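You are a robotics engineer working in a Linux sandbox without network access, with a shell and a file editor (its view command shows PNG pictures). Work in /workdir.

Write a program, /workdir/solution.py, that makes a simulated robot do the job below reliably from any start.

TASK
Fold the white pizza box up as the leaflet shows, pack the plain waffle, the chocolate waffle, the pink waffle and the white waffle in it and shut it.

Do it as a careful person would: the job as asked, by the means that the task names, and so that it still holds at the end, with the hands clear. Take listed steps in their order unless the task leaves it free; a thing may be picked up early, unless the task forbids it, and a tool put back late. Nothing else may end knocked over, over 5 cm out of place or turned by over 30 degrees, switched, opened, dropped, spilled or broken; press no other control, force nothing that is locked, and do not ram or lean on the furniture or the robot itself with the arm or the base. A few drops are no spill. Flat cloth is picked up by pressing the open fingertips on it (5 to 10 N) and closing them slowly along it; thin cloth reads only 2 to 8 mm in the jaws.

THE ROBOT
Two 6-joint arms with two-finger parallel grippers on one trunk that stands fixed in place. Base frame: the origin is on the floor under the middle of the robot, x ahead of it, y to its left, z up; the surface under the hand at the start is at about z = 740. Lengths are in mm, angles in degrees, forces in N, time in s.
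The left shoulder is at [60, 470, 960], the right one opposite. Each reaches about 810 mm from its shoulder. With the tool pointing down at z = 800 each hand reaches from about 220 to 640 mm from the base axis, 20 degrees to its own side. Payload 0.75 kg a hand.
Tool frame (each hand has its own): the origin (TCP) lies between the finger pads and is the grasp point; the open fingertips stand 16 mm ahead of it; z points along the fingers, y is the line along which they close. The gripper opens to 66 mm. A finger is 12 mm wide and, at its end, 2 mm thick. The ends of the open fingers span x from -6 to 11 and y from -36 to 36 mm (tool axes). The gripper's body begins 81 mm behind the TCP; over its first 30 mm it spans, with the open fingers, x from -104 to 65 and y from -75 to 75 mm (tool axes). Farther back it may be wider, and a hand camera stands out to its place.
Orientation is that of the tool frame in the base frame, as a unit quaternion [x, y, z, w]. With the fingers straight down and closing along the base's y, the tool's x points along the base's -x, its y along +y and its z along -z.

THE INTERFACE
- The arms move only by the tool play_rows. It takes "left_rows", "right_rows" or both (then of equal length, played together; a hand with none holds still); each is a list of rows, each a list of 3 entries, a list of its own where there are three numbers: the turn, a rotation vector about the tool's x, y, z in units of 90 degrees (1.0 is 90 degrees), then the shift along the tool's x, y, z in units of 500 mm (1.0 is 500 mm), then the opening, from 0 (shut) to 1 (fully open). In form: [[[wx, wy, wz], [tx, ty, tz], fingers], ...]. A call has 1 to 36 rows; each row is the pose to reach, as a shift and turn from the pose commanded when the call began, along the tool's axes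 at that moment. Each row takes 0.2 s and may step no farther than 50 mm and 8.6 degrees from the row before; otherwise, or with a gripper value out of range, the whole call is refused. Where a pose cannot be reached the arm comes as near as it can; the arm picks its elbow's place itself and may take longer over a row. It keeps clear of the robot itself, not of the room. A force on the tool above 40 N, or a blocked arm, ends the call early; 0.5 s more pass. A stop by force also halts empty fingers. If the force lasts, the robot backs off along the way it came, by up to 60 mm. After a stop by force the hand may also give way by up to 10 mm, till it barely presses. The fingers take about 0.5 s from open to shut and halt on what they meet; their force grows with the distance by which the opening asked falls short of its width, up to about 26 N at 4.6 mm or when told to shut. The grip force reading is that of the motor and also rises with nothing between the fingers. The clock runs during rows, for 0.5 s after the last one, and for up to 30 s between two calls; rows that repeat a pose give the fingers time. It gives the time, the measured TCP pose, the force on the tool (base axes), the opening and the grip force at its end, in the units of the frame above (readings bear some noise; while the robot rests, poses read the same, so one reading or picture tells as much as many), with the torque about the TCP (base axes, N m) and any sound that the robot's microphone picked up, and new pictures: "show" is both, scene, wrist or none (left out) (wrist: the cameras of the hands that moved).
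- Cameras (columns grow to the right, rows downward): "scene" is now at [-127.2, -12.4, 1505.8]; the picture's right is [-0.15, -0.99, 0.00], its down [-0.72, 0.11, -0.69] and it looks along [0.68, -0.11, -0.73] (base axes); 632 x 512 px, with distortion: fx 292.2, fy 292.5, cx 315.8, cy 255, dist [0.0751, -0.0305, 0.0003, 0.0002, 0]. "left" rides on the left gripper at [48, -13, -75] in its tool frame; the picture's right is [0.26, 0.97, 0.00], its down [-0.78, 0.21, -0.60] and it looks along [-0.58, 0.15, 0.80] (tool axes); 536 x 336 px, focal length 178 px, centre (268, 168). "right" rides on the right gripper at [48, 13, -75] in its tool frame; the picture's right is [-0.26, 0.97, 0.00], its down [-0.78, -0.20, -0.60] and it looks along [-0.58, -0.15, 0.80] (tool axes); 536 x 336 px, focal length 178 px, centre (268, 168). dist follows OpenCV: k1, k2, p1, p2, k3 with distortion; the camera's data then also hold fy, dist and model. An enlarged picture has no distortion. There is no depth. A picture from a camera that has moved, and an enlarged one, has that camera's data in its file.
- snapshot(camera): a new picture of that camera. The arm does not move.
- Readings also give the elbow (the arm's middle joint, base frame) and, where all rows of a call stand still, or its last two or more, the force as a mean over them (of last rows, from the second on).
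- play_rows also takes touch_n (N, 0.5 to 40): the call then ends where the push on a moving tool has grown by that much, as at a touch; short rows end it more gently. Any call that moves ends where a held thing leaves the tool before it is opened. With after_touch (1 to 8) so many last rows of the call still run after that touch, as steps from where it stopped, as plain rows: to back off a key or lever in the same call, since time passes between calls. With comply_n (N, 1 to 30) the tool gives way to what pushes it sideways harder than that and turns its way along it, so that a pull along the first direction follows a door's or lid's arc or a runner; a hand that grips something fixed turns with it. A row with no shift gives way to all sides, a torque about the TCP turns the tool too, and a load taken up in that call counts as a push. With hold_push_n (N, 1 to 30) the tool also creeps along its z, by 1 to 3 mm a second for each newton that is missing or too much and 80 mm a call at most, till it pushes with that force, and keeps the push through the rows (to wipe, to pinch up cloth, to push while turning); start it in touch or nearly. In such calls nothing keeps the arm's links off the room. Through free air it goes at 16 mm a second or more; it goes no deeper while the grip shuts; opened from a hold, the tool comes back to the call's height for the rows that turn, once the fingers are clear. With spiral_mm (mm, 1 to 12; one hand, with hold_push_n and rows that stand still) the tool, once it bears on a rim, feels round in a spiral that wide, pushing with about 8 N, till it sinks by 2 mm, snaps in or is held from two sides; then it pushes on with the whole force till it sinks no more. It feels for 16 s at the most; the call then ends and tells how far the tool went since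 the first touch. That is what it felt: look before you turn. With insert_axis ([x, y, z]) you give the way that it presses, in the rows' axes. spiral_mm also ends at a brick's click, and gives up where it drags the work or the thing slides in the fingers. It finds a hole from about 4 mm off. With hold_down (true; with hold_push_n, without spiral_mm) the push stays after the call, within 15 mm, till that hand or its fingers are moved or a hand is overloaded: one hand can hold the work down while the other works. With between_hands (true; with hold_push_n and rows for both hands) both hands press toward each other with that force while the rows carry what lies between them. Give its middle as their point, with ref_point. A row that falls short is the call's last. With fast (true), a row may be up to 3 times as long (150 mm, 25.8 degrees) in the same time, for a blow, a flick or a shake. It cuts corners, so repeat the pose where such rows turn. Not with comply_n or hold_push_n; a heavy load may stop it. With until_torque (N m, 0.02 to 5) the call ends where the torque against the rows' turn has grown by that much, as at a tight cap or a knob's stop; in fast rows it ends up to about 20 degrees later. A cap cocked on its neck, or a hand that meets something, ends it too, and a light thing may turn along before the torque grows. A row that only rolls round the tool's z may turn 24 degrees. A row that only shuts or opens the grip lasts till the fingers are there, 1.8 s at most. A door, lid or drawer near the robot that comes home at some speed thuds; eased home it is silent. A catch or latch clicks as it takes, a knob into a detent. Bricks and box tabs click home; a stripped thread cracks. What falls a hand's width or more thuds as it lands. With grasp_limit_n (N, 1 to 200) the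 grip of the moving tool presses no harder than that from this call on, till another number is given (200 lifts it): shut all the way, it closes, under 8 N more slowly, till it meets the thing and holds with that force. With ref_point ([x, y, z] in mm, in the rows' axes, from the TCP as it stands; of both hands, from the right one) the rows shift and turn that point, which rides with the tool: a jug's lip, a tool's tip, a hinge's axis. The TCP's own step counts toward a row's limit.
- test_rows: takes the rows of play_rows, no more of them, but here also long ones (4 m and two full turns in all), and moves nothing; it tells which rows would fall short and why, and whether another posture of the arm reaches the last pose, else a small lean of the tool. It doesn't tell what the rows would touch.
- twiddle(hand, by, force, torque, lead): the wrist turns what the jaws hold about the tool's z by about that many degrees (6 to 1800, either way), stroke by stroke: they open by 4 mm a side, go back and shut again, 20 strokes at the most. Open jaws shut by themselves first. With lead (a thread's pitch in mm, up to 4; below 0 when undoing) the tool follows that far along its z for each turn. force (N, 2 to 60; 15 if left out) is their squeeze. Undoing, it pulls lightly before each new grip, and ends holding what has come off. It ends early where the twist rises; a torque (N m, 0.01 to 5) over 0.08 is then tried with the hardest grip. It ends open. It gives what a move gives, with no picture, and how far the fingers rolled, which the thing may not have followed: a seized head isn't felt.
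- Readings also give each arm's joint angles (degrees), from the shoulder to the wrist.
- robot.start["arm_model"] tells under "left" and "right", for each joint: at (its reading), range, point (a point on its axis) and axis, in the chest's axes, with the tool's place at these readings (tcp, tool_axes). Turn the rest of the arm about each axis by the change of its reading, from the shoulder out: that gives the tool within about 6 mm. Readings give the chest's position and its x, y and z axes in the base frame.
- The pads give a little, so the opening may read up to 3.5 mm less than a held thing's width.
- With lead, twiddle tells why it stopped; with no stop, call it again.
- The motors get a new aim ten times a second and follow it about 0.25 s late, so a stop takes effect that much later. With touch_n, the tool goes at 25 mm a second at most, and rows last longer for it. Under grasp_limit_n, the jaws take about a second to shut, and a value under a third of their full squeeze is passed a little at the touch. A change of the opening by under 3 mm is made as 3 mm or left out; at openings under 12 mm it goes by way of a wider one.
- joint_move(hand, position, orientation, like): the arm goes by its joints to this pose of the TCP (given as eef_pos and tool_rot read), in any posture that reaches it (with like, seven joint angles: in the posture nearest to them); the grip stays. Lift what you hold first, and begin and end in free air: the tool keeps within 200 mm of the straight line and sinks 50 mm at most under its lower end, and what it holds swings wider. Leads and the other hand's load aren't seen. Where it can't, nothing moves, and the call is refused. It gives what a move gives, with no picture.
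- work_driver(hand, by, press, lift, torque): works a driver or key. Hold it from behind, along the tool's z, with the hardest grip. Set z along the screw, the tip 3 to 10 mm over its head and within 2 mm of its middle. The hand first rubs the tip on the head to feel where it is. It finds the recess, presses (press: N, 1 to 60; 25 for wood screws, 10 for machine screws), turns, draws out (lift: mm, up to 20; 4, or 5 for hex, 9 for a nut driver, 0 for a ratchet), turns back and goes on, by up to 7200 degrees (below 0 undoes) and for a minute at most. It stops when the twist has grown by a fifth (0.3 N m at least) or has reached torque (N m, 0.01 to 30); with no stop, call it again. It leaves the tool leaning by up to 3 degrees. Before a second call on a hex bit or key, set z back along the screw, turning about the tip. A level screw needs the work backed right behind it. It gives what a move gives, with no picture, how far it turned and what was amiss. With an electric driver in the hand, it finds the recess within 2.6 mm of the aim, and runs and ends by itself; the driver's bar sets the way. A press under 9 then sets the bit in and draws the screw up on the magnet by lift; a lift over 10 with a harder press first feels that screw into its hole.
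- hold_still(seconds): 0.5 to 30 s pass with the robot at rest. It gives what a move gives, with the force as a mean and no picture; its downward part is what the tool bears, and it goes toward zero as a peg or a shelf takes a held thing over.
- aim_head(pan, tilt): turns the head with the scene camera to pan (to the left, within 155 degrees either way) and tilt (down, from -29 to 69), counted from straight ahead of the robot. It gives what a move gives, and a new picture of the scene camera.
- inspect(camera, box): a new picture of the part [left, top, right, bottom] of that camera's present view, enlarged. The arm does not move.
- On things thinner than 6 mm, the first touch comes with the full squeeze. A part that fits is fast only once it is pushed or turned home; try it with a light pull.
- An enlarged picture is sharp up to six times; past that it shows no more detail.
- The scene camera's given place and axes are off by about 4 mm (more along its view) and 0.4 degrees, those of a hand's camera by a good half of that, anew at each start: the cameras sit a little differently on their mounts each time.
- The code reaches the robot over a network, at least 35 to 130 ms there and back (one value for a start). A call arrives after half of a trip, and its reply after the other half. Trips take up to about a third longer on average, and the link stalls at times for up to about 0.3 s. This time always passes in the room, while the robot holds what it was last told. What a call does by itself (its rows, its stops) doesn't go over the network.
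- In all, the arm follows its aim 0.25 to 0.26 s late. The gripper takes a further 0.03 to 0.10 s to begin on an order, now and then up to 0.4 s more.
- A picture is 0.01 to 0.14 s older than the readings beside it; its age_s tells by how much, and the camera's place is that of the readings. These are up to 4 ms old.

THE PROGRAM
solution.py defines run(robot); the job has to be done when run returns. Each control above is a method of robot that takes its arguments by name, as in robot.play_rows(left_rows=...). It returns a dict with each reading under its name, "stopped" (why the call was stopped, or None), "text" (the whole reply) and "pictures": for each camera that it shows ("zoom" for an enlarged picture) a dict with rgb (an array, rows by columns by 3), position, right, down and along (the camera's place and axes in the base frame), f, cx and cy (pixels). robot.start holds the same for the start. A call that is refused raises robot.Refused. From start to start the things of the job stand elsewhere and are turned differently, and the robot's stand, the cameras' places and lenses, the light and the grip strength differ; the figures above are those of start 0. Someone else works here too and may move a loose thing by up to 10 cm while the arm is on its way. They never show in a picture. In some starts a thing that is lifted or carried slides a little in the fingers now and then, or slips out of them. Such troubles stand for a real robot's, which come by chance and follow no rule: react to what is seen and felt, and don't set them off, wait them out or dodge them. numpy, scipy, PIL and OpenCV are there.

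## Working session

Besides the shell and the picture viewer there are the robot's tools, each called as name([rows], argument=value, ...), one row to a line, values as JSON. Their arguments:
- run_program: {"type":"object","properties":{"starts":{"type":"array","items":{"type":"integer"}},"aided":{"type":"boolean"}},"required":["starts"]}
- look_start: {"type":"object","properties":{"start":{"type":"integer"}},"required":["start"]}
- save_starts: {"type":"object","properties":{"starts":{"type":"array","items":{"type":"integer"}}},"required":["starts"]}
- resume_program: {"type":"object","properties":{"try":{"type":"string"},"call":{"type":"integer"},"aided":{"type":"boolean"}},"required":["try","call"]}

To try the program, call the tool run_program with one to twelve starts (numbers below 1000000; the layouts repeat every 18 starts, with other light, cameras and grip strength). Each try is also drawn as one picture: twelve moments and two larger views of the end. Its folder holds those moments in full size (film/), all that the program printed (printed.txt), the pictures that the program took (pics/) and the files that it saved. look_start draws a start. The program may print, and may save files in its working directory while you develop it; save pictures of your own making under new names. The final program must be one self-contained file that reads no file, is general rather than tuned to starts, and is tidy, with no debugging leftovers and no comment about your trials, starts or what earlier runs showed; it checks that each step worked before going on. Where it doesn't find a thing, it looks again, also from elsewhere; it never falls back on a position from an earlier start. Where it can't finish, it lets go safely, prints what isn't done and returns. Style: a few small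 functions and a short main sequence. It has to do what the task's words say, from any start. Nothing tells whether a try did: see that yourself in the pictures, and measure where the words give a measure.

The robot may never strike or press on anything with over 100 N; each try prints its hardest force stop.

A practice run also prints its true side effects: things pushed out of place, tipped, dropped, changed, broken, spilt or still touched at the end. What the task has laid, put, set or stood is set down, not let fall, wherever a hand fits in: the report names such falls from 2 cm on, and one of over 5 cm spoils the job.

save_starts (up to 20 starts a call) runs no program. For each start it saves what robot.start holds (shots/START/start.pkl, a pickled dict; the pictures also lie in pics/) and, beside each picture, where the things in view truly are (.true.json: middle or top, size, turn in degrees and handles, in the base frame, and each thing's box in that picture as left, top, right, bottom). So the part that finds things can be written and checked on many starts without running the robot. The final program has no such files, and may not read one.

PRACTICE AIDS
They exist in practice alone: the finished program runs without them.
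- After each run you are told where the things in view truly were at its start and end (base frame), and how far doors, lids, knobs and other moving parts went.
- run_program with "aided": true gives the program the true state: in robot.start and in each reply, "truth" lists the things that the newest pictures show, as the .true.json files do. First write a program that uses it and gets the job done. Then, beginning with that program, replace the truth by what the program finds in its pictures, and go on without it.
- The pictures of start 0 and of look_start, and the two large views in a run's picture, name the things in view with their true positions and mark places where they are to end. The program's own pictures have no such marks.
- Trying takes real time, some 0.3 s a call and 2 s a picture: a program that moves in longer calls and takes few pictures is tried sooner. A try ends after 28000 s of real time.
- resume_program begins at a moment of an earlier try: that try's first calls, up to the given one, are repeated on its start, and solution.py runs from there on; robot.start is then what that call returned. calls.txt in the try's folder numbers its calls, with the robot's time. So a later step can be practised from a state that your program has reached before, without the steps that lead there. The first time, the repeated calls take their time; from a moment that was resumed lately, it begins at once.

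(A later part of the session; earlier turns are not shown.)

```bash
cd /workdir && cat src/05*.py src/06*.py src/07*.py
```

```text
# ---------------------------------------------------------------- the box as hinged panels

def mirrored(half):
    return half + [(-x, y) for x, y in half[::-1]]


# name: the panel it hangs on, a point of the crease, the way out from the crease, and the corners on the flat blank
PANELS = {
    "floor": (None, (0, 79), (0, -1), mirrored([(106.5, -79), (106.5, 79)])),
    "front": ("floor", (0, -79), (0, -1), mirrored([(108, -129), (108, -79)])),
    "ledge": ("front", (0, -129), (0, -1), mirrored([(104, -135.5), (104, -129)])),
    "liner": ("ledge", (0, -135.5), (0, -1), mirrored([(101.5, -183.5), (104, -135.5)])),
    "back": ("floor", (0, 79), (0, 1), mirrored([(107, 79), (107, 129.3)])),
    "lid": ("back", (0, 129.3), (0, 1), mirrored([(102.4, 129.3), (102.4, 277.2)])),
    "flap": ("lid", (0, 277.2), (0, 1), mirrored([(97.5, 277.2), (86, 317.8)])),
}
for hand, s in (("right ", 1), ("left ", -1)):
    for name, parent, crease, outward, corners in (
            ("side", "floor", (106.5, 0), (1, 0), [(106.5, -75.7), (157, -75.7), (157, 75.7), (106.5, 75.7)]),
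            ("front ear", hand + "side", (125, -75.7), (0, -1),
             [(110, -75.7), (110, -135.4), (145, -135.4), (155, -115.4), (155, -75.7)]),
            ("back ear", hand + "side", (125, 75.7), (0, 1), [(110, 75.7), (155, 75.7), (155, 113), (145, 133), (110, 133)]),
            ("wing", "lid", (102.4, 218), (1, 0),
             [(102.4, 136), (110, 137), (120, 143), (132, 158), (144.5, 182), (144.5, 254), (102.4, 270)])):
        PANELS[hand + name] = (parent, (s * crease[0], crease[1]), (s * outward[0], outward[1]),
                               [(s * x, y) for x, y in corners[::s]])


class Box:
    """Where the box stands (x, y, yaw) and how far each panel is folded; the floor's fold is its tilt off the table."""

    def __init__(self, pose, **folds):
        self.pose = vec(*pose)
        self.folds = dict.fromkeys(PANELS, 0.0) | folds

    def frame(self, name="floor"):
        """The turn and shift that take a panel from the flat blank to where it is."""
        if name is None:
            return turn(UP, self.pose[2]), vec(*self.pose[:2], TABLE)
        parent, crease, outward, _ = PANELS[name]
        (R, t), pivot = self.frame(parent), vec(*crease, CARD / 2)
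        fold = turn((outward[1], -outward[0], 0), self.folds[name])
        return R @ fold, t + R @ (pivot - fold @ pivot)

    def point(self, points, name="floor"):
        R, t = self.frame(name)
        return np.asarray(points, float) @ R.T + t

    def way(self, direction, name="floor"):
        return self.frame(name)[0] @ direction

    def crease(self, name, along=0):
        """A point of a panel's crease, the way out along the unfolded panel, and the way that it folds."""
        parent, at, outward, _ = PANELS[name]
        out, up = self.way(vec(*outward, 0), parent), self.way(UP, parent)
        return self.point((*at, CARD / 2), parent) + along * np.cross(out, up), out, up

    def rims(self):
        return np.concatenate([self.point(RIMS[name][0][::3], name) for name in PANELS])

    def folded(self, **folds):
        return Box(self.pose, **self.folds | folds)

    def on_lid(self):
        """The box tipped back until its lid lies flat."""
        return self.folded(floor=self.folds["back"], lid=0)

    def rests(self):
        """The ways that the box may lie."""
        return [self.folded(floor=0)] + [self.on_lid()] * int(15 < self.folds["back"] < 60)

    def changed(self, names, by):
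        """The box shifted and turned by the first three numbers, the named panels folded on by the others."""
        return Box(self.pose + by[:3], **self.folds | {name: self.folds[name] + d for name, d in zip(names, by[3:])})

    def pale(self, eye, rays):
        """Which rays from the eye end on a face of the card, not on a cut edge, in a slot or beside the box."""
        nearest, pale = np.full(len(rays), np.inf), np.zeros(len(rays), bool)
        for name, (normals, bounds, covered) in SOLIDS.items():
            R, t = self.frame(name)
            start, ways = R.T @ (eye - t), rays @ R
            rate = ways @ normals.T + 1e-12
            meet = (bounds - normals @ start) / rate
            entry = np.where(rate < 0, meet, -np.inf)
            depth = entry.max(1)
            hit = (depth < np.where(rate > 0, meet, np.inf).min(1)) & (depth < nearest) & (depth > 0)
            x, y, _ = (start + depth[:, None] * ways).T
            slot = (name == "floor") & (np.abs(np.abs(x) - 59) < 18) & (np.abs(y + 72.35) < 2.35)
            nearest[hit], pale[hit] = depth[hit], (covered[entry.argmax(1)] & ~slot)[hit]
        return pale


def solid(name):
    """The planes that bound a panel, and which of them are covered with paper."""
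    corners = np.array(PANELS[name][3], float)
    sides = np.roll(corners, -1, 0) - corners
    outward = unit(sides[:, ::-1] * (1, -1))
    joined = [any(cv2.pointPolygonTest(np.float32(other[3]), tuple(point), False) > 0 for other in PANELS.values())
              for point in corners + sides / 2 + outward]
    return (np.vstack([np.column_stack([outward, np.zeros(len(corners))]), UP, -UP]),
            np.r_[(outward * corners).sum(1), CARD, 0], np.array(joined + [True, True]))


def both_rims(name):
    """Points on the rims of both faces of a panel, and the directions along the rims."""
    parts = [rim(np.array(PANELS[name][3], float))] + [rim(slot, 3) for slot in SLOTS if name == "floor"]
    points, along, _ = map(np.concatenate, zip(*parts))
    return np.vstack([points, points - CARD * UP]), np.vstack([along, along])


SOLIDS = {name: solid(name) for name in PANELS}
RIMS = {name: both_rims(name) for name in PANELS}


def outline(view, box, names=PANELS):
    """The rim points where pale card should end in the picture: panel by panel, and their pixels and ways out."""
    owner = np.concatenate([[name] * len(RIMS[name][0]) for name in names])
    flat = np.concatenate([RIMS[name][0] for name in names])
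    points = np.concatenate([box.point(RIMS[name][0], name) for name in names])
    along = np.concatenate([RIMS[name][1] @ box.frame(name)[0].T for name in names])
    rays = points - view.place
    aside = np.cross(along, unit(rays))
    before, beyond = (box.pale(view.place, rays + step * unit(aside)) for step in (-0.4, 0.4))
    at, across = view.normals(points, along, np.where(before[:, None], aside, -aside))
    past_robot = view.place[0] + rays[:, 0] / rays[:, 2] * (PLATFORM[1] - view.place[2]) > PLATFORM[0] + 8
    keep = (before != beyond) & view.shows(at) & (np.linalg.norm(aside, axis=1) > 0.3) & past_robot
    return owner[keep], flat[keep], at[keep], across[keep]


def contrast(view, at, across, span=1.5):
    fall = sample(view.paleness, at - span * across) - sample(view.paleness, at + span * across)
    return np.clip(fall / 0.2, 0, 1)


def placed_on(box, owner, flat):
    points = np.empty_like(flat)
    for name in set(owner):
        points[owner == name] = box.point(flat[owner == name], name)
    return points


def riders(name):
    """A panel and all that hang on it."""
    return [name] + [far for near, panel in PANELS.items() if panel[0] == name for far in riders(near)]


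def scan_folds(view, box, guesses, inertia=0):
    """The guess at some folds, the first of them nearest the floor, under which their edges are best seen."""
    def support(guess):
        _, _, at, across = outline(view, box.folded(**guess), riders(next(iter(guess))))
        return (contrast(view, at, across) - 0.3).sum() - inertia * sum(abs(guess[name] - box.folds[name]) for name in guess)
    return max(guesses, key=support)


def scan_pose(view, box, shift, yaw):
    """The pose within these bounds at which the box's edges are best seen."""
    owner, flat, at, across = outline(view, box)
    points = (placed_on(box, owner, flat) - (*box.pose[:2], 0))[::3]
    shifts = np.array([(x, y, 0) for x, y in product(np.arange(-shift, shift + 1, 4.0), repeat=2)])

    def support(by):
        moved = points @ turn(UP, by).T + (*box.pose[:2], 0) + shifts[:, None]
        scores = contrast(view, view.pixel(moved), across[::3] @ turn(UP, by)[:2, :2], 3.5).sum(1)
        return scores.max(), (*shifts[scores.argmax(), :2], by)
    return box.pose + max(map(support, np.arange(-yaw, yaw + 0.1, 1.5)))[1]


def fit_box(view, box, names, reaches):
    """The box that best lies on the picture's edges if these panels may move, and the share of its edges seen there."""
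    guess = box
    for reach in reaches:
        owner, flat, at, across = outline(view, box)
        found, ok = view.edges(at, across, reach, view.paleness)
        if ok.sum() < 20:
            return box, 0
        so_far = np.array([box.folds[name] - guess.folds[name] for name in names])

        def residuals(by):
            points = placed_on(box.changed(names, by), owner[ok], flat[ok])
            return np.r_[misses(view, points, found[ok], across[ok]), (by[3:] + so_far) / 6]
        fit = least_squares(residuals, np.zeros(3 + len(names)), loss="soft_l1" if reach > 3 else "cauchy", f_scale=0.6,
                            max_nfev=8)
        box = box.changed(names, fit.x)
    return box, (np.abs(fit.fun[:ok.sum()]) < 1.2).sum() / len(at)


def recognised(view, box, guesses, shift, yaw):
    """The box as the picture shows it, within these bounds of its last pose, and the share of its edges that agree."""
    seen, _ = fit_box(view, Box(scan_pose(view, box, shift, yaw), **box.folds), (), (5, 3))
    if box.folds["floor"]:
        seen.folds |= scan_folds(view, seen, [{"floor": angle, "back": angle} for angle in range(16, 60, 2)])
    if guesses:
        seen.folds |= scan_folds(view, seen, guesses)
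    bent = [name for name, (parent, *_) in PANELS.items()
            if name != "ledge" and (abs(seen.folds[name]) > 3 or seen.folds.get(parent, 0) > 20)]
    for name in bent:
        span = 30 if "ear" in name and seen.folds[name] < 30 else 15
        seen.folds |= scan_folds(view, seen, [{name: seen.folds[name] + by} for by in range(-span, span + 1, 3)], 0.15)
    return fit_box(view, seen, bent, (2.5, 2))


def sighting(rig, box, guesses, shift, yaw):
    view = rig.zoom(np.vstack([rest.rims() for rest in box.rests()]), 12 + shift / 2)
    return max((recognised(view, rest, guesses, shift, yaw) for rest in box.rests()), key=lambda seen: seen[1])


def look(rig, box, guesses=()):
    """Brings the box up to date from a picture; the guesses are for panels that have just been moved."""
    park(rig)
    seen, share = sighting(rig, box, guesses, 16, 6)
    if share < 0.75:
        seen, share = max((seen, share), sighting(rig, seen, guesses, 8, 3), key=lambda seen: seen[1])
    for viewpoint in VIEWPOINTS:
        if share < 0.6:
            rig.face(*viewpoint)
            seen, share = sighting(rig, sighting(rig, box, guesses, 140, 36)[0], guesses, 8, 3)
    if share < 0.6:
        raise Trouble("the box cannot be made out")
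    box.pose, box.folds = seen.pose, seen.folds
    rig.ceiling = max(rest.rims()[:, 2].max() for rest in box.rests()) + 25


# ---------------------------------------------------------------- measuring the robot against the blank

VIEWPOINTS = [(0.0, 55.0), (-18.0, 48.0), (18.0, 62.0)]
SIGHTS = [(-110, 120, 10, 0, 0), (110, 110, 25, 20, 45), (0, 150, 15, -30, -50),
          (-60, 100, 30, 35, -80), (70, 100, 25, -35, 80), (20, 130, 5, 0, 20)]
LIKELY_ERROR = np.r_[[3.0] * 6, [8.0] * 3, [0.4] * 3, [2.5] * 3, [0.3] * 3]


def park(rig):
    for arm in rig.arms:
        place = vec(290, -400 * arm.side, 1010)
        if np.linalg.norm(arm.aim[0] - place) > 1:
            rig.jump(arm, place, leaning(15 * arm.side, 10))


def fingers_in(view):
    """Where the dark fingers hide the picture of a hand's camera."""
    dark = (cv2.GaussianBlur(view.rgb, (0, 0), 1).max(2) < 0.42 * np.percentile(view.rgb, 90)).astype(np.uint8)
    dark[:100] = 0
    return cv2.dilate(cv2.morphologyEx(dark, cv2.MORPH_OPEN, np.ones((7, 7))), np.ones((13, 13)))


def sighted_rim(view, pose, span):
    """The blank's edges as found by a camera that may be turned by `span` from its given axes."""
    edge, hidden = rim_at(pose), fingers_in(view)
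    at, across = view.normals(*edge)
    near = view.shows(at, -20)
    rays = (edge[0][near] - view.place) @ view.axes
    grid = np.stack(np.meshgrid(*[np.arange(-span, span + 0.1)] * 3), -1).reshape(-1, 3)
    turned = rays @ spin(grid)
    at = turned[..., :2] / np.maximum(turned[..., 2:], 1) * view.focal + view.centre
    light = gaussian_filter(view.light, 1.3)
    drop = np.clip(sample(light, at - 2.5 * across[near]) - sample(light, at + 2.5 * across[near]), -0.3, 0.3)
    nudge = np.r_[0, 0, 0, view.axes @ grid[(drop * view.shows(at) * (sample(hidden, at) == 0)).sum(1).argmax()]]
    for reach in (7, 4, 2.5, 2):
        at, across = view.nudged(nudge).normals(*edge)
        found, ok = view.edges(at, across, reach)
        ok &= sample(hidden, at) == 0
        seen = edge[0][ok], found[ok], across[ok]
        fit = least_squares(lambda n: np.r_[misses(view.nudged(n), *seen), n * ([0.03] * 3 + [0.1] * 3)], nudge,
                            loss="cauchy", f_scale=max(0.4, reach / 5))
        nudge = fit.x
    return seen, (np.abs(fit.fun) < 0.8).sum()


def fit_arm(arm, sights):
    """Sets the arm's error to what best explains its pictures; gives the share of edge points that agree."""
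    def residuals(error, scale):
        off = np.concatenate([misses(arm.camera(view, q, error), *seen) for view, q, seen in sights])
        return np.r_[np.sign(off) * scale * np.sqrt(np.log1p((off / scale) ** 2)), 0.5 * error / LIKELY_ERROR]
    for scale in (3, 0.5):
        fit = least_squares(residuals, arm.error, x_scale=LIKELY_ERROR, args=(scale,), max_nfev=30)
        arm.error = fit.x
    return np.mean(np.abs(fit.fun) < 0.56)


def show_blank(rig, arm, pose, aside, height, lean, swing, roll):
    """A picture of the blank from the hand's camera, and the motor angles that go with it."""
    p = placed(pose, (0, 66, height)) + (-70, aside - 40 * arm.side, 0)
    R = leaning(bearing(p - arm.shoulder) + swing, lean, roll)
    while arm.joints(p, R) is None or arm.joints(p, R)[2] < 50:
        p[:2] += 20 * unit(arm.shoulder - p)[:2]
    rig.jump(arm, p, R)
    rig.call("hold_still", seconds=0.5)
    return rig.glance(arm), arm.q


def calibrate(arm, pose, shots):
    """Tells whether one error of the arm explains all its pictures of the blank."""
    for span in (7, 4, 1):
        matches = [(view, q, *sighted_rim(arm.camera(view, q), pose, span)) for view, q in shots]
        sights = [match[:3] for match in matches if match[3] > 60]
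        if len(sights) < 4:
            return False
        agreement = fit_arm(arm, sights)
    return agreement > 0.75


def fit_head(view, pose):
    """The blank's pose and the camera's nudge that best explain a picture, and the share of the outline that agrees."""
    best = np.r_[pose, np.zeros(6)]
    for reach in (5, 3, 2):
        at, across = view.nudged(best[3:]).normals(*rim_at(best[:3]))
        found, ok = view.edges(at, across, reach)
        fit = least_squares(lambda v: np.r_[misses(view.nudged(v[3:]), placed(v[:3], BLANK_RIM[0][ok]), found[ok], across[ok]),
                                            v[3:] * ([0.25] * 3 + [3] * 3)], best, loss="cauchy", f_scale=reach / 5)
        best = fit.x
    return best[:3], best[3:], (np.abs(fit.fun[:-6]) < 1.2).sum() / len(at)


def survey(rig):
    """Finds the flat blank, and corrects the scene camera by the blank's known size."""
    for viewpoint in VIEWPOINTS:
        rig.face(*viewpoint)
        pose = fit_rim(rig.scene, rough_blank(rig.scene), (3, 2))
        view = rig.zoom(rim_at(pose)[0])
        pose, nudge, share = fit_head(view, fit_rim(view, pose, (8, 4, 2)))
        if share > 0.6:
            rig.head_error = nudge.reshape(2, 3) @ rig.scene.axes
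            return Box(pose)
    raise Trouble("the flat box cannot be found")


def set_up(rig):
    """Finds the box and measures both arms against it, again if it was moved meanwhile."""
    park(rig)
    box = survey(rig)
    rig.white = np.median(rig.scene.from_above(*(c + np.arange(-40.0, 40) for c in box.pose[:2]), TABLE + CARD), (0, 1))
    look(rig, box)
    for arm in rig.arms:
        for varied in (1, -1, 0.6, -0.6):
            before, arm.error = box.pose, np.zeros(18)
            shots = [show_blank(rig, arm, before, aside * varied, *rest) for aside, *rest in SIGHTS]
            look(rig, box)
            if np.abs(box.pose - before).max() < 1.5 and calibrate(arm, before, shots):
                break
        else:
            raise Trouble(f"the {arm.name} arm cannot be measured")
    return box


# ---------------------------------------------------------------- choosing how a hand comes at its work

HAND = np.array([(0, 52, -97, 24), (0, -52, -97, 24), (0, 0, -105, 38), (-72, 0, -100, 34),
                 (46, 0, -92, 22), (-30, 0, -140, 40), (0, 0, -150, 40), (0, 0, -200, 42)], float)
SLANTS = [vec(x, y, 1) for x, y in product(np.tan(np.radians(np.arange(-44, 45, 11))), repeat=2) if np.hypot(x, y) < 1.1]


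def bulk(arm, q, p, R, width=0, push=None):
    """The hand and the forearm as balls (x, y, z, radius)."""
    upper = turn(UP, arm.side * q[0]) @ turn(Y, q[1])
    elbow, wrist = arm.shoulder + upper @ vec(60, 0, 300), p - 200 * R[:, 2]
    hand = np.vstack([HAND, (0, width / 2, -55, 28), (0, -width / 2, -55, 28)])
    forearm = [(*(wrist + t * (elbow - wrist)), 40) for t in (0.2, 0.4, 0.6)]
    return np.vstack([np.column_stack([p + hand[:, :3] @ R.T, hand[:, 3]]), forearm])


def bulk_along(arm, poses):
    return np.vstack([bulk(arm, arm.joints(*pose[:2]), *pose[:2]) for pose in poses])


def gap(balls, others):
    return (np.linalg.norm(balls[:, None, :3] - others[:, :3], axis=2) - balls[:, 3:] - others[:, 3]).min()


def awkwardness(arm, poses, card=None, other=None, room=18):
    """How hard the poses are on the arm, and how near they bring it to the robot, the table, the card and the other arm."""
    joints = [arm.joints(p, R) for p, R, *_ in poses]
    if any(q is None for q in joints):
        return np.inf
    low, high = np.min(joints, 0), np.abs(joints).max(0)
    balls = np.vstack([bulk(arm, q, *pose[:2]) for pose, q in zip(poses, joints)])
    asked = np.vstack([bulk(arm, q, *arm.motor_pose(q), *pose[2:]) for pose, q in zip(poses, joints)])
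    spare = (np.linalg.norm(np.maximum(asked[:, [0, 2]] - PLATFORM, 0), axis=1) - asked[:, 3]).min() - room - arm.caution
    height = balls[:, 2] - balls[:, 3] - TABLE
    wanting = [3 * (22 - low[4]), 62 - low[2], high[5] - 130, high[3] - 90, high[4] - 105,
               -4 * spare, -20 * (spare + 8), 4 * (15 - height.min())]
    if card is not None:
        offsets = (balls[:, None, :3] - card) ** 2
        astray = offsets[..., :2].sum(2).min(1) > 60 ** 2    # beside the box other things may lie
        wanting += [3 * (8 - (np.sqrt(offsets.sum(2).min(1)) - balls[:, 3]).min()), 3 * (40 - height[astray].min(initial=40))]
    if other is not None:
        wanting.append(2 * (35 - gap(balls, other)))
    return np.maximum(wanting, 0).sum()


def cheapest(options):
    """Of options (cost, ...), the one that costs least."""
    return min(options, key=lambda option: option[0])


def feasible(option):
    if option[0] > 200:
        raise Trouble("there is no way for the hand to get there")
    return option[1:]


def easiest(choices, cost):
    return feasible(cheapest((cost(*choice), *choice) for choice in choices))


def tip_at(point, R):
    """The pose with the shut fingertips at a point, or as low as they come over the card there."""
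    return vec(*point[:2], max(point[2], TABLE + CARD + droop(R))) - R @ fingertip(), R


def approach(arm, box, points, behind=None, other=None, room=18):
    """The cost and the poses of the shut hand along points, leaning by the vectors `behind` (degrees) if it can."""
    card, each = box.rims(), np.arange(len(points))
    keys = np.unique(np.linspace(0, each[-1], 4).round().astype(int))

    def cost(k, slant, closing):
        upright = 0.25 * np.degrees(np.arccos(unit(slant)[2]))
        back = 0 if behind is None else sum(max(0, np.linalg.norm(b) - np.degrees(np.arctan(slant @ unit(b))))
                                           for b in behind[k] if b.any())
        return upright + back + awkwardness(arm, [tip_at(points[k], attitude(-slant, closing))], card, other, room)

    def course(closing):
        chosen = np.array([min(SLANTS, key=lambda slant: cost(k, slant, closing)) for k in keys])
        slants = np.column_stack([np.interp(each, keys, part) for part in chosen.T])
        return (max(cost(k, slants[k], closing) for k in each),
                [tip_at(point, attitude(-slant, closing)) for point, slant in zip(points, slants)])
    return cheapest(course(box.way(d, None)) for d in (X, -X, Y, -Y))


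def pin(arm, box, points, other):
    """The cost and the pose of pressing shut fingertips on one of these points, out of the other arm's way."""
    options = [approach(arm, box, [point], other=other, room=36) for point in points]
    return cheapest((cost + 3 * k, poses[0]) for k, (cost, poses) in enumerate(options))
```

```bash
cd /workdir && cat src/08*.py src/09*.py
```

```text
# ---------------------------------------------------------------- basic moves

NEAR, FAR = 435, 385    # how far ahead the box stands for work on its near and on its far half
PACKING = (370, -62)


def come_down(rig, arm, p, R, width, height=65):
    """Brings the hand from its own side over a pose and lowers it there, the last millimetres slowly."""
    height = max(height, rig.ceiling - p[2])
    rig.jump(arm, arm.above(p, R, height + 55, 60), R)
    rig.move(arm, (arm.above(p, R, height, 0), R, width), (), (p + 8 * UP,), pace=14)
    rig.move(arm, (p + UP,), (p,), pace=3)


def rise(rig, arm):
    p, R, *_ = arm.aim
    height = max(65, rig.ceiling - p[2])
    rig.move(arm, (None, None, None, FREE), (p + 5 * UP,), (arm.above(p, R, 65, 0),), (arm.above(p, R, height, 0),),
             (arm.above(p, R, height + 40, 50),), pace=20)


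def press(rig, arm, force):
    """Pushes down with about this force; the joints' friction adds a few newtons to the reading."""
    push = max(0.5 * force, -arm.aim[3][2])
    for _ in range(3):
        rig.move(arm, (None, None, None, -push * UP), (), pace=2)
        if arm.lag()[2] > 12:
            raise Trouble("there is nothing under the fingers")
        missing = force + 4 - arm.force[2]
        if abs(missing) < 3:
            break
        push = np.clip(push + 0.8 * missing, 0.2 * force, 1.4 * force)


def carry(rig, paths, most=6):
    """Leads the hands through steps against a springy load, pushing harder where they lag; backs out of a jam."""
    extra, held = dict.fromkeys(paths, FREE), {arm: arm.aim for arm in rig.arms}
    for first in range(1, max(map(len, paths.values())) + 3, 3):
        part = {arm: [path[min(k, len(path) - 1)] for k in range(first, first + 3)] for arm, path in paths.items()}
        part = {arm: [(p, R, width, push + extra[arm]) for p, R, width, push in part[arm]] for arm in paths}
        try:
            rig.play({arm: arm.steps(*part[arm], pace=12) for arm in paths})
            if max(np.hypot(*arm.force[:2]) for arm in paths) > 21:
                raise Trouble("the card has jammed")
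        except Slip:
            rig.play({arm: arm.steps(part[arm][-1] if arm in paths else held[arm], pace=12) for arm in rig.arms})
        except Trouble:
            rig.play({arm: arm.steps(*[(*step[:3], FREE) for step in path[:first][::-1]], pace=12) for arm, path in paths.items()})
            raise
        for arm in paths:
            extra[arm] = capped(extra[arm] + 0.6 * arm.lacking(), most)


def let_go(rig):
    """Takes the hands off the work, back along their fingers, and parks them."""
    for arm in sorted(rig.arms, key=lambda arm: -arm.width):
        p, R = arm.pose()
        if p[2] < TABLE + 200:
            with suppress(Trouble):
                rig.move(arm, (p, R, None, FREE))
                for width in (min(arm.width + 14, OPEN), OPEN) if arm.width > 1 else ():
                    rig.grip(arm, width)
            with suppress(Trouble):
                rig.move(arm, (p - 30 * R[:, 2], R), pace=10)
            with suppress(Trouble):
                rise(rig, arm)
    with suppress(Trouble):
        park(rig)


def achieve(rig, box, goal, done, act, guesses=(), tries=4):
    """Acts and looks until the goal is seen to be met; `act` is told how often it has been tried."""
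    for tried in range(tries):
        if done():
            return
        try:
            act(tried)
        except Trouble:
            let_go(rig)
        look(rig, box, guesses)
    if not done():
        raise Trouble(f"could not {goal}")


def standing(box):
    return [name for name in ("left side", "right side", "front") if box.folds[name] > 66]


def tow(rig, box, goal):
    """Takes a standing wall between the fingers and draws the box by it to a goal (x, y, yaw, tilt of the floor)."""
    change = vec(*(goal[:2] - box.pose[:2]), wrap(goal[2] - box.pose[2]), goal[3] - box.folds["floor"])
    count = int(max(np.abs(change * (1, 1, 2.5, 4)).max() / 10, 1)) + 1
    stages = [box.changed(["floor"], change * t) for t in np.linspace(0, 1, count)]

    def poses(name, along, aside, finger, stages):
        for stage in stages:
            crease, out, up = stage.crease(name, along)
            yield crease + 36 * up - 3 * (name == "front") * out, turn(out, aside) @ attitude(-up, finger * out)

    def cost(arm, name, along, aside, finger):
        first, *others, last = poses(name, along, aside, finger, stages[:-1:5] + stages[-1:])
        return (awkwardness(arm, [(*first, 46), *others, (*last, 32)]) + 0.3 * abs(aside) + 0.2 * abs(along)
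                + 3 * min(box.folds[name] - 85, 0) + 2 * abs(change[3]) * (name != "front"))
    arm, *stance = easiest(product(rig.arms, standing(box), (0, 30, -30), range(-40, 41, 10), (-1, 1)), cost)
    path, (_, out, up) = list(poses(*stance, stages)), box.crease(stance[0])
    over = path[0][0] + 42 * polar(box.folds[stance[0]])[0] * out
    come_down(rig, arm, over + 35 * up, path[0][1], 38, 30)
    rig.move(arm, (over,), (), pace=6)
    rig.move(arm, (*path[0], 0), (), (), (), grasp_limit_n=200)
    if not 0.8 < arm.width < 12:
        raise Trouble("the wall is not between the fingers")
    try:
        rig.move(arm, *path, (), pace=10)
    finally:
        p, R = arm.pose()
        box.pose = stages[np.argmin([np.linalg.norm(p - at) + np.linalg.norm(spin_of(R.T @ S)) for at, S in path])].pose
    rig.grip(arm, 32)
    rig.move(arm, (path[-1][0] + 35 * stages[-1].way(UP),), pace=10)
    rise(rig, arm)


def bring(rig, box, goal, tries=4):
    def there():
        return np.all(np.abs(vec(*(goal[:2] - box.pose[:2]), wrap(goal[2] - box.pose[2]), goal[3] - box.folds["floor"])) < (18, 18, 6, 10))
    achieve(rig, box, "move the box", lambda: there() or not standing(box), lambda _: tow(rig, box, goal), tries=tries)


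def lid_is_left(box):
    return box.way(Y)[1] > 0


def station(rig, box, name):
    """Where the arms can best work on a panel, with all the card clear of the waffles."""
    far = name == "flap" or name.startswith("right" if lid_is_left(box) else "left")
    ahead = FAR if far else NEAR - 15 * (name == "liner")
    if not lid_is_left(box):
        aside = max(125, rig.clear + 328)
        pose = ahead, aside, 180 + 0.4 * (aside - 120) * (name == "liner")
    elif box.folds["front"] > 80:
        pose = ahead, max(PACKING[1], rig.clear + 95), 0
    else:
        pose = ahead - 30, max(20, rig.clear + 197), 0
    return vec(*pose, box.rests()[-1].folds["floor"])


def to_station(rig, box, name):
    with suppress(Trouble):
        bring(rig, box, station(rig, box, name), 2)


# ---------------------------------------------------------------- folding a panel

# A panel's length; where along its crease it may be pinched, and where pushed; the angles that it is carried through
# and the fingertip's distance from the crease at each; how stiff it is; how long it is held; the least it must keep.
Fold = namedtuple("Fold", "length grips places angles radii strength dwell enough")
FOLDS = {
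    "side": Fold(50.5, (0, 30, -30, 55, -55), (45, -45), (5, 9, 48, 90, 150), (53, 45.5, 44.5, 43, 38), 1, 10, 77),
    "ear": Fold(None, (), (0,), (-70, -38, 90, 155), (49, 49, 45, 44), 0.4, 0.5, 75),
    "liner": Fold(48, (0,), (), (), (), None, None, None),
    "wing": Fold(42, (0, 15, -15), (0, 20, -20), (5, 9, 48, 90, 170), (44.5, 37, 36, 35, 32), 1, 2, 86),
    "flap": Fold(41, (0, 15, -15), (0, 20, -20), (5, 9, 48, 90, 122), (43.5, 36, 35, 34, 31), 1, 2, 56),
}
FLOOR_SPOTS = [(0, 30, 0), (0, -30, 0), (0, 62, 0), (0, -62, 0), (40, 50, 0), (-40, 50, 0), (40, -50, 0), (-40, -50, 0)]
LID_SPOTS = [(0, 200, 0), (0, 170, 0), (30, 200, 0), (-30, 200, 0)]
# the hand's tilt, with its outer finger just clear of the table; its grip; its push inward, which keeps that finger on the edge
PINCHES = [(-2.4, 15, 5), (-2.4, 17, 8), (-2.7, 13, 6)]


def fold_of(name):
    return FOLDS[name.split()[-1]]


def pinching(box, name, along, lean, finger, tilt, inset, width, clear=0):
    """The pose of a hand whose inner fingertip stands just inside a panel's crease."""
    crease, out, _ = box.crease(name, along)
    R = turn(np.cross(out, UP), tilt) @ turn(out, lean) @ attitude(-UP, finger * out)
    return crease - inset * out + (CARD / 2 + clear + droop(R)) * UP - R @ fingertip(-finger, width), R


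def plan_pinch(rig, box, name, tried=0):
    """The cost, the arm and its stance for a pinch; after misses other places along the crease are preferred."""
    fold, card, wide = fold_of(name), box.rims(), min(fold_of(name).length + 17, OPEN)

    def cost(arm, along, lean, finger):
        poses = [(*pinching(box, name, along, lean, finger, tilt, 5, wide), wide) for tilt in (-3, 15, 30, 38, 46)]
        rank = (fold.grips.index(along) - tried // 2) % len(fold.grips)
        return abs(lean - (0, 10, -10, 0)[tried // 3]) + 3 * rank + awkwardness(arm, poses, card, room=25)
    return cheapest((cost(*choice), *choice) for choice in product(rig.arms, fold.grips, range(-30, 31, 5), (-1, 1)))


def pinch_up(rig, box, name, tried):
    """One fingertip pins the card just inside a flat panel's crease, the other meets the panel's edge and takes it up."""
    arm, *stance = feasible(plan_pinch(rig, box, name, tried))
    level, squeeze, shove = PINCHES[tried % 3]
    if box.folds[name] > 5 and tried % 4 < 3:
        level = -1
    length, inward = fold_of(name).length, -shove * box.crease(name)[1]
    wide = min(length + 17, OPEN)
    inset = wide - length - 5.5
    hand = lambda tilt, width, clear=0: pinching(box, name, *stance, tilt, inset, width, clear)
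    come_down(rig, arm, *hand(level, wide), wide)
    press(rig, arm, 24)
    down = arm.aim[3]
    rig.move(arm, (*hand(level, length + inset - 3), length + inset - 3, down + inward))
    rig.grip(arm, 0, squeeze)
    if arm.width < length - 2:
        raise Trouble("the finger has missed the edge")
    push = lambda tilt: down * np.interp(tilt, (25, 46), (1, 0.6)) + inward * np.interp(tilt, (8, 20), (1, 0))
    with suppress(Slip):
        rig.move(arm, *[(*hand(tilt, arm.width - tilt / 10), 0, push(tilt))
                        for tilt in np.r_[level + 2, level + 5, np.linspace(7, 46, 9)]], pace=45)
    p, R = arm.pose()
    rig.move(arm, (p, R, arm.width + 1, FREE), (p + 4 * UP,), (p + 10 * UP, R, wide), hand(0, wide, 14), pace=12, grasp_limit_n=200)
    rise(rig, arm)


def lift(rig, box, name, least=15):
    """Breaks a flat panel's crease, so that a finger gets under it."""
    def act(tried):
        to_station(rig, box, name)
        pinch_up(rig, box.on_lid(), name, tried)
    achieve(rig, box, f"get the {name} off the table", lambda: box.folds[name] > least, act,
            [{name: angle} for angle in range(0, 44, 4)], 10)


def plan_sweep(rig, box, name):
    """The cost of sweeping a panel round, the arm for it with its steps, and the other hand's pose."""
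    fold, box = fold_of(name), box.on_lid()
    spots = box.point(LID_SPOTS, "lid") if PANELS[name][0] == "lid" else box.point(FLOOR_SPOTS)
    first = max(fold.angles[0], box.folds[name] - 34)
    course = np.linspace(first, fold.angles[-1], int((fold.angles[-1] - first) / 8) + 2)
    reach = np.interp(course, fold.angles, fold.radii)
    climb = np.interp(course, (-5, 60), (-7, 8)) * ("ear" in name)    # rubbing upward keeps an ear's corner off the floor

    def option(arm, along):
        crease, out, up = box.crease(name, along)
        spokes = [c * out + s * up for c, s in zip(*polar(course))]
        fronts = [c * up - s * out for c, s in zip(*polar(course))]
        points = [crease + r * spoke - 3.5 * front + z * UP for r, spoke, front, z in zip(reach, spokes, fronts, climb)]
        level = lambda v: unit(v * (1, 1, 0) + 1e-3 * out)
        behind = [[10 * level(-front), level(spoke) * np.interp(angle, (30, 90), (25, 0)) * ("ear" in name)]
                  for angle, spoke, front in zip(course, spokes, fronts)]
        cost, poses = approach(arm, box, points, behind)
        if cost > 200:
            return (cost,)
        more, pinning = pin(rig.other(arm), box, spots, bulk_along(arm, poses))
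        pushes = [front * fold.strength * (1.3 * max(angle, 0) + 29) / r for front, angle, r in zip(fronts, course, reach)]
        return cost + more + 3 * fold.places.index(along), arm, [(*pose, 0, push) for pose, push in zip(poses, pushes)], pinning
    return cheapest(option(*choice) for choice in product(rig.arms, fold.places))


def sweep(rig, box, name):
    """One hand pins the box, the other comes from behind a panel and carries it well past its place."""
    arm, path, pinning = feasible(plan_sweep(rig, box, name))
    other = rig.other(arm)
    come_down(rig, other, *pinning, 0)
    press(rig, other, 20)
    come_down(rig, arm, *path[0][:2], 0)
    carry(rig, {arm: path})
    rig.call("hold_still", seconds=fold_of(name).dwell)
    rig.move(arm, *[(p, R, 0, FREE) for p, R, *_ in path[-2:len(path) // 3:-2]], pace=12)
    rise(rig, arm)
    rise(rig, other)


def outcomes(name):
    """How a panel may stand after a sweep, which also bends back the ears that hang on it."""
    ears = riders(name)[1:]
    return [{name: angle} | dict.fromkeys(ears, -bent) for angle in range(-48 * ("ear" in name), 120, 4)
            for bent in range(0, 1 + 48 * bool(ears and angle > 50), 12)]


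def fold_in(rig, box, name):
    def act(tried):
        if tried and "ear" not in name:
            with suppress(Trouble):
                lift(rig, box, name, min(15 + 3 * tried, 21))
        to_station(rig, box, name)
        sweep(rig, box, name)
    achieve(rig, box, f"fold the {name}", lambda: box.folds[name] > fold_of(name).enough, act, outcomes(name))


# ---------------------------------------------------------------- the front wall

# steps; y and z of the inner fingertip; the hand's lean and opening; its push, and the slope of the liner that takes it
ROLL = course_of([(0, -189, 5, 34, 0, 0, 20), (2, -177, 7, 35, 0, 0, 20), (5, -165, 26, 40, 0, 0.7, 40),
                  (8, -148, 45, 38, 0, 1.2, 65), (11, -127, 61, 36, 0, 1.7, 90), (14, -105, 70, 35, 0, 2.2, 115),
                  (17, -84, 73, 34, 0, 2.7, 135), (21, -80, 73, 36, 66, 3, 135), (24, -78, 73, 50, 60, 3, 135),
                  (27, -70, 72, 48, 42, 3.5, 140), (30, -59, 68, 42, 35, 4, 155), (33, -52, 58, 24, 35, 4.5, 180),
                  (36, -50, 48, 14, 33, 5, 180), (39, -52, 38, 6, 31, 6, 180), (42, -55, 28, 2, 28, 7, 170),
                  (45, -59, 20, 0, 24, 7, 165), (48, -62, 13, 0, 20, 4, 160), (54, -72, 12, 0, 8.5, 0, 160)])
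LOCKED = {"front": 90, "ledge": 80, "liner": 100}
LOOSE = [{"front": front, "ledge": ledge, "liner": liner} for front in range(0, 70, 4) for ledge, liner in
         [(0, 0), (0, 10)] + [(10, liner) for liner in range(10, 76, 8)] + [(30, 60), (30, 68), (50, 56), (50, 64)]]


def plan_roll(rig, box):
    """The cost of rolling the front wall, the arm for it with its steps, and the other hand's pose on the ridge."""
    def steps(along, aside, finger):
        for y, z, lean, width, push, slope in ROLL:
            R = turn(box.way(Y), aside) @ turn(box.way(X), lean) @ attitude(-UP, finger * box.way(Y))
            tip = box.point((along, y, max(z, CARD + droop(R))))
            yield tip - R @ fingertip(finger, width), R, width, push * box.way(vec(0, *polar(slope)[::-1]))

    def option(along):
        cost, arm, *stance = cheapest((abs(aside) + awkwardness(arm, list(steps(along, aside, finger))[::3]), arm, aside, finger)
                                      for arm, aside, finger in product(rig.arms, range(-30, 31, 10), (-1, 1)))
        if cost > 200:
            return (cost,)
        path, ridge = list(steps(along, *stance)), box.point([(-85 * np.sign(along), -76, 56.5)])
        more, pressing = pin(rig.other(arm), box.folded(**LOCKED), ridge, bulk_along(arm, path[-1:]))
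        return cost + more, arm, path, pressing
    return cheapest(map(option, (-22, 22)))


def roll_over(rig, box, arm, path):
    """One finger carries the liner up and over, the other stands the front wall up from outside; they end pinching both."""
    other = rig.other(arm)
    pinning, = feasible(pin(other, box, box.point([(0, 20, 0), (0, 40, 0), (0, 60, 0)]), bulk_along(arm, path)))
    come_down(rig, other, *pinning, 0)
    press(rig, other, 20)
    come_down(rig, arm, *path[0][:3])
    carry(rig, {arm: path[:-6]}, 8)
    rig.move(arm, *path[-6:], (None, None, 0), (), pace=12, grasp_limit_n=200)
    for _ in range(3):
        if arm.width > 12:    # the tabs drag on the floor
            rig.move(arm, (arm.aim[0] + 3 * UP, None, arm.width + 3), (None, None, 0), (), ())
    if not 5 < arm.width < 12:
        raise Trouble("the front wall has not rolled over")
    rise(rig, other)


def click_tabs(rig, box, arm, p, R):
    """The other hand presses on the ridge of the pinched wall, and the pinch is eased until the tabs find their slots."""
    other, inward = rig.other(arm), box.way(Y)
    p = p + inward * ((arm.tip() - box.point((0, -76, 0))) @ inward)
    rig.jump(other, other.above(*other.aim[:2], 30, 80), other.aim[1])
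    come_down(rig, other, p + 10 * UP, R, 0, 40)
    for offset in (0, 3, -3, 1, 5, -1):
        ridge = p + inward * offset
        rig.move(other, (ridge + 10 * UP,), (ridge + 6 * UP,), (), pace=3)
        ridge += inward * (other.lag() @ inward)
        rig.move(other, (ridge + 6 * UP,), (ridge + 2 * UP,), pace=2)
        for force in (8, 16, 24):
            rig.move(other, (ridge - force / 10 * UP, None, None, -force * UP), (), pace=2)
        for width in (11, 0, 12, 0):
            if not rig.clicks:
                rig.grip(arm, width)
        rig.move(other, (ridge, None, None, FREE), (ridge + 10 * UP,), pace=3)
        if rig.clicks:
            break
    rise(rig, other)


def lock_front(rig, box):
    def ready():
        """Sides that lean out would hold the ears up in the liner's way."""
        return min(box.folds["left side"], box.folds["right side"]) > 82 and plan_roll(rig, box)[0] < 100

    def act(tried):
        if box.folds["front"] < 8:
            box.folds["liner"] *= not tried    # after a miss it is safer to take it for flat
            lift(rig, box, "liner")
        to_station(rig, box, "liner")
        with suppress(Trouble):
            achieve(rig, box, "square the sides", ready, lambda _: tow(rig, box, station(rig, box, "liner")), tries=2)
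        arm, path, pressing = feasible(plan_roll(rig, box))
        rig.clicks = 0
        roll_over(rig, box, arm, path)
        if not rig.clicks:
            click_tabs(rig, box, arm, *pressing)
        rig.move(arm, (None, None, 30) if rig.clicks else (arm.aim[0] - 10 * box.way(Y), None, OPEN), (), (), (), ())
        rise(rig, arm)
    achieve(rig, box, "lock the front wall", lambda: rig.clicks > 0 and box.folds["front"] > 80, act, [LOCKED] + LOOSE, 6)
```

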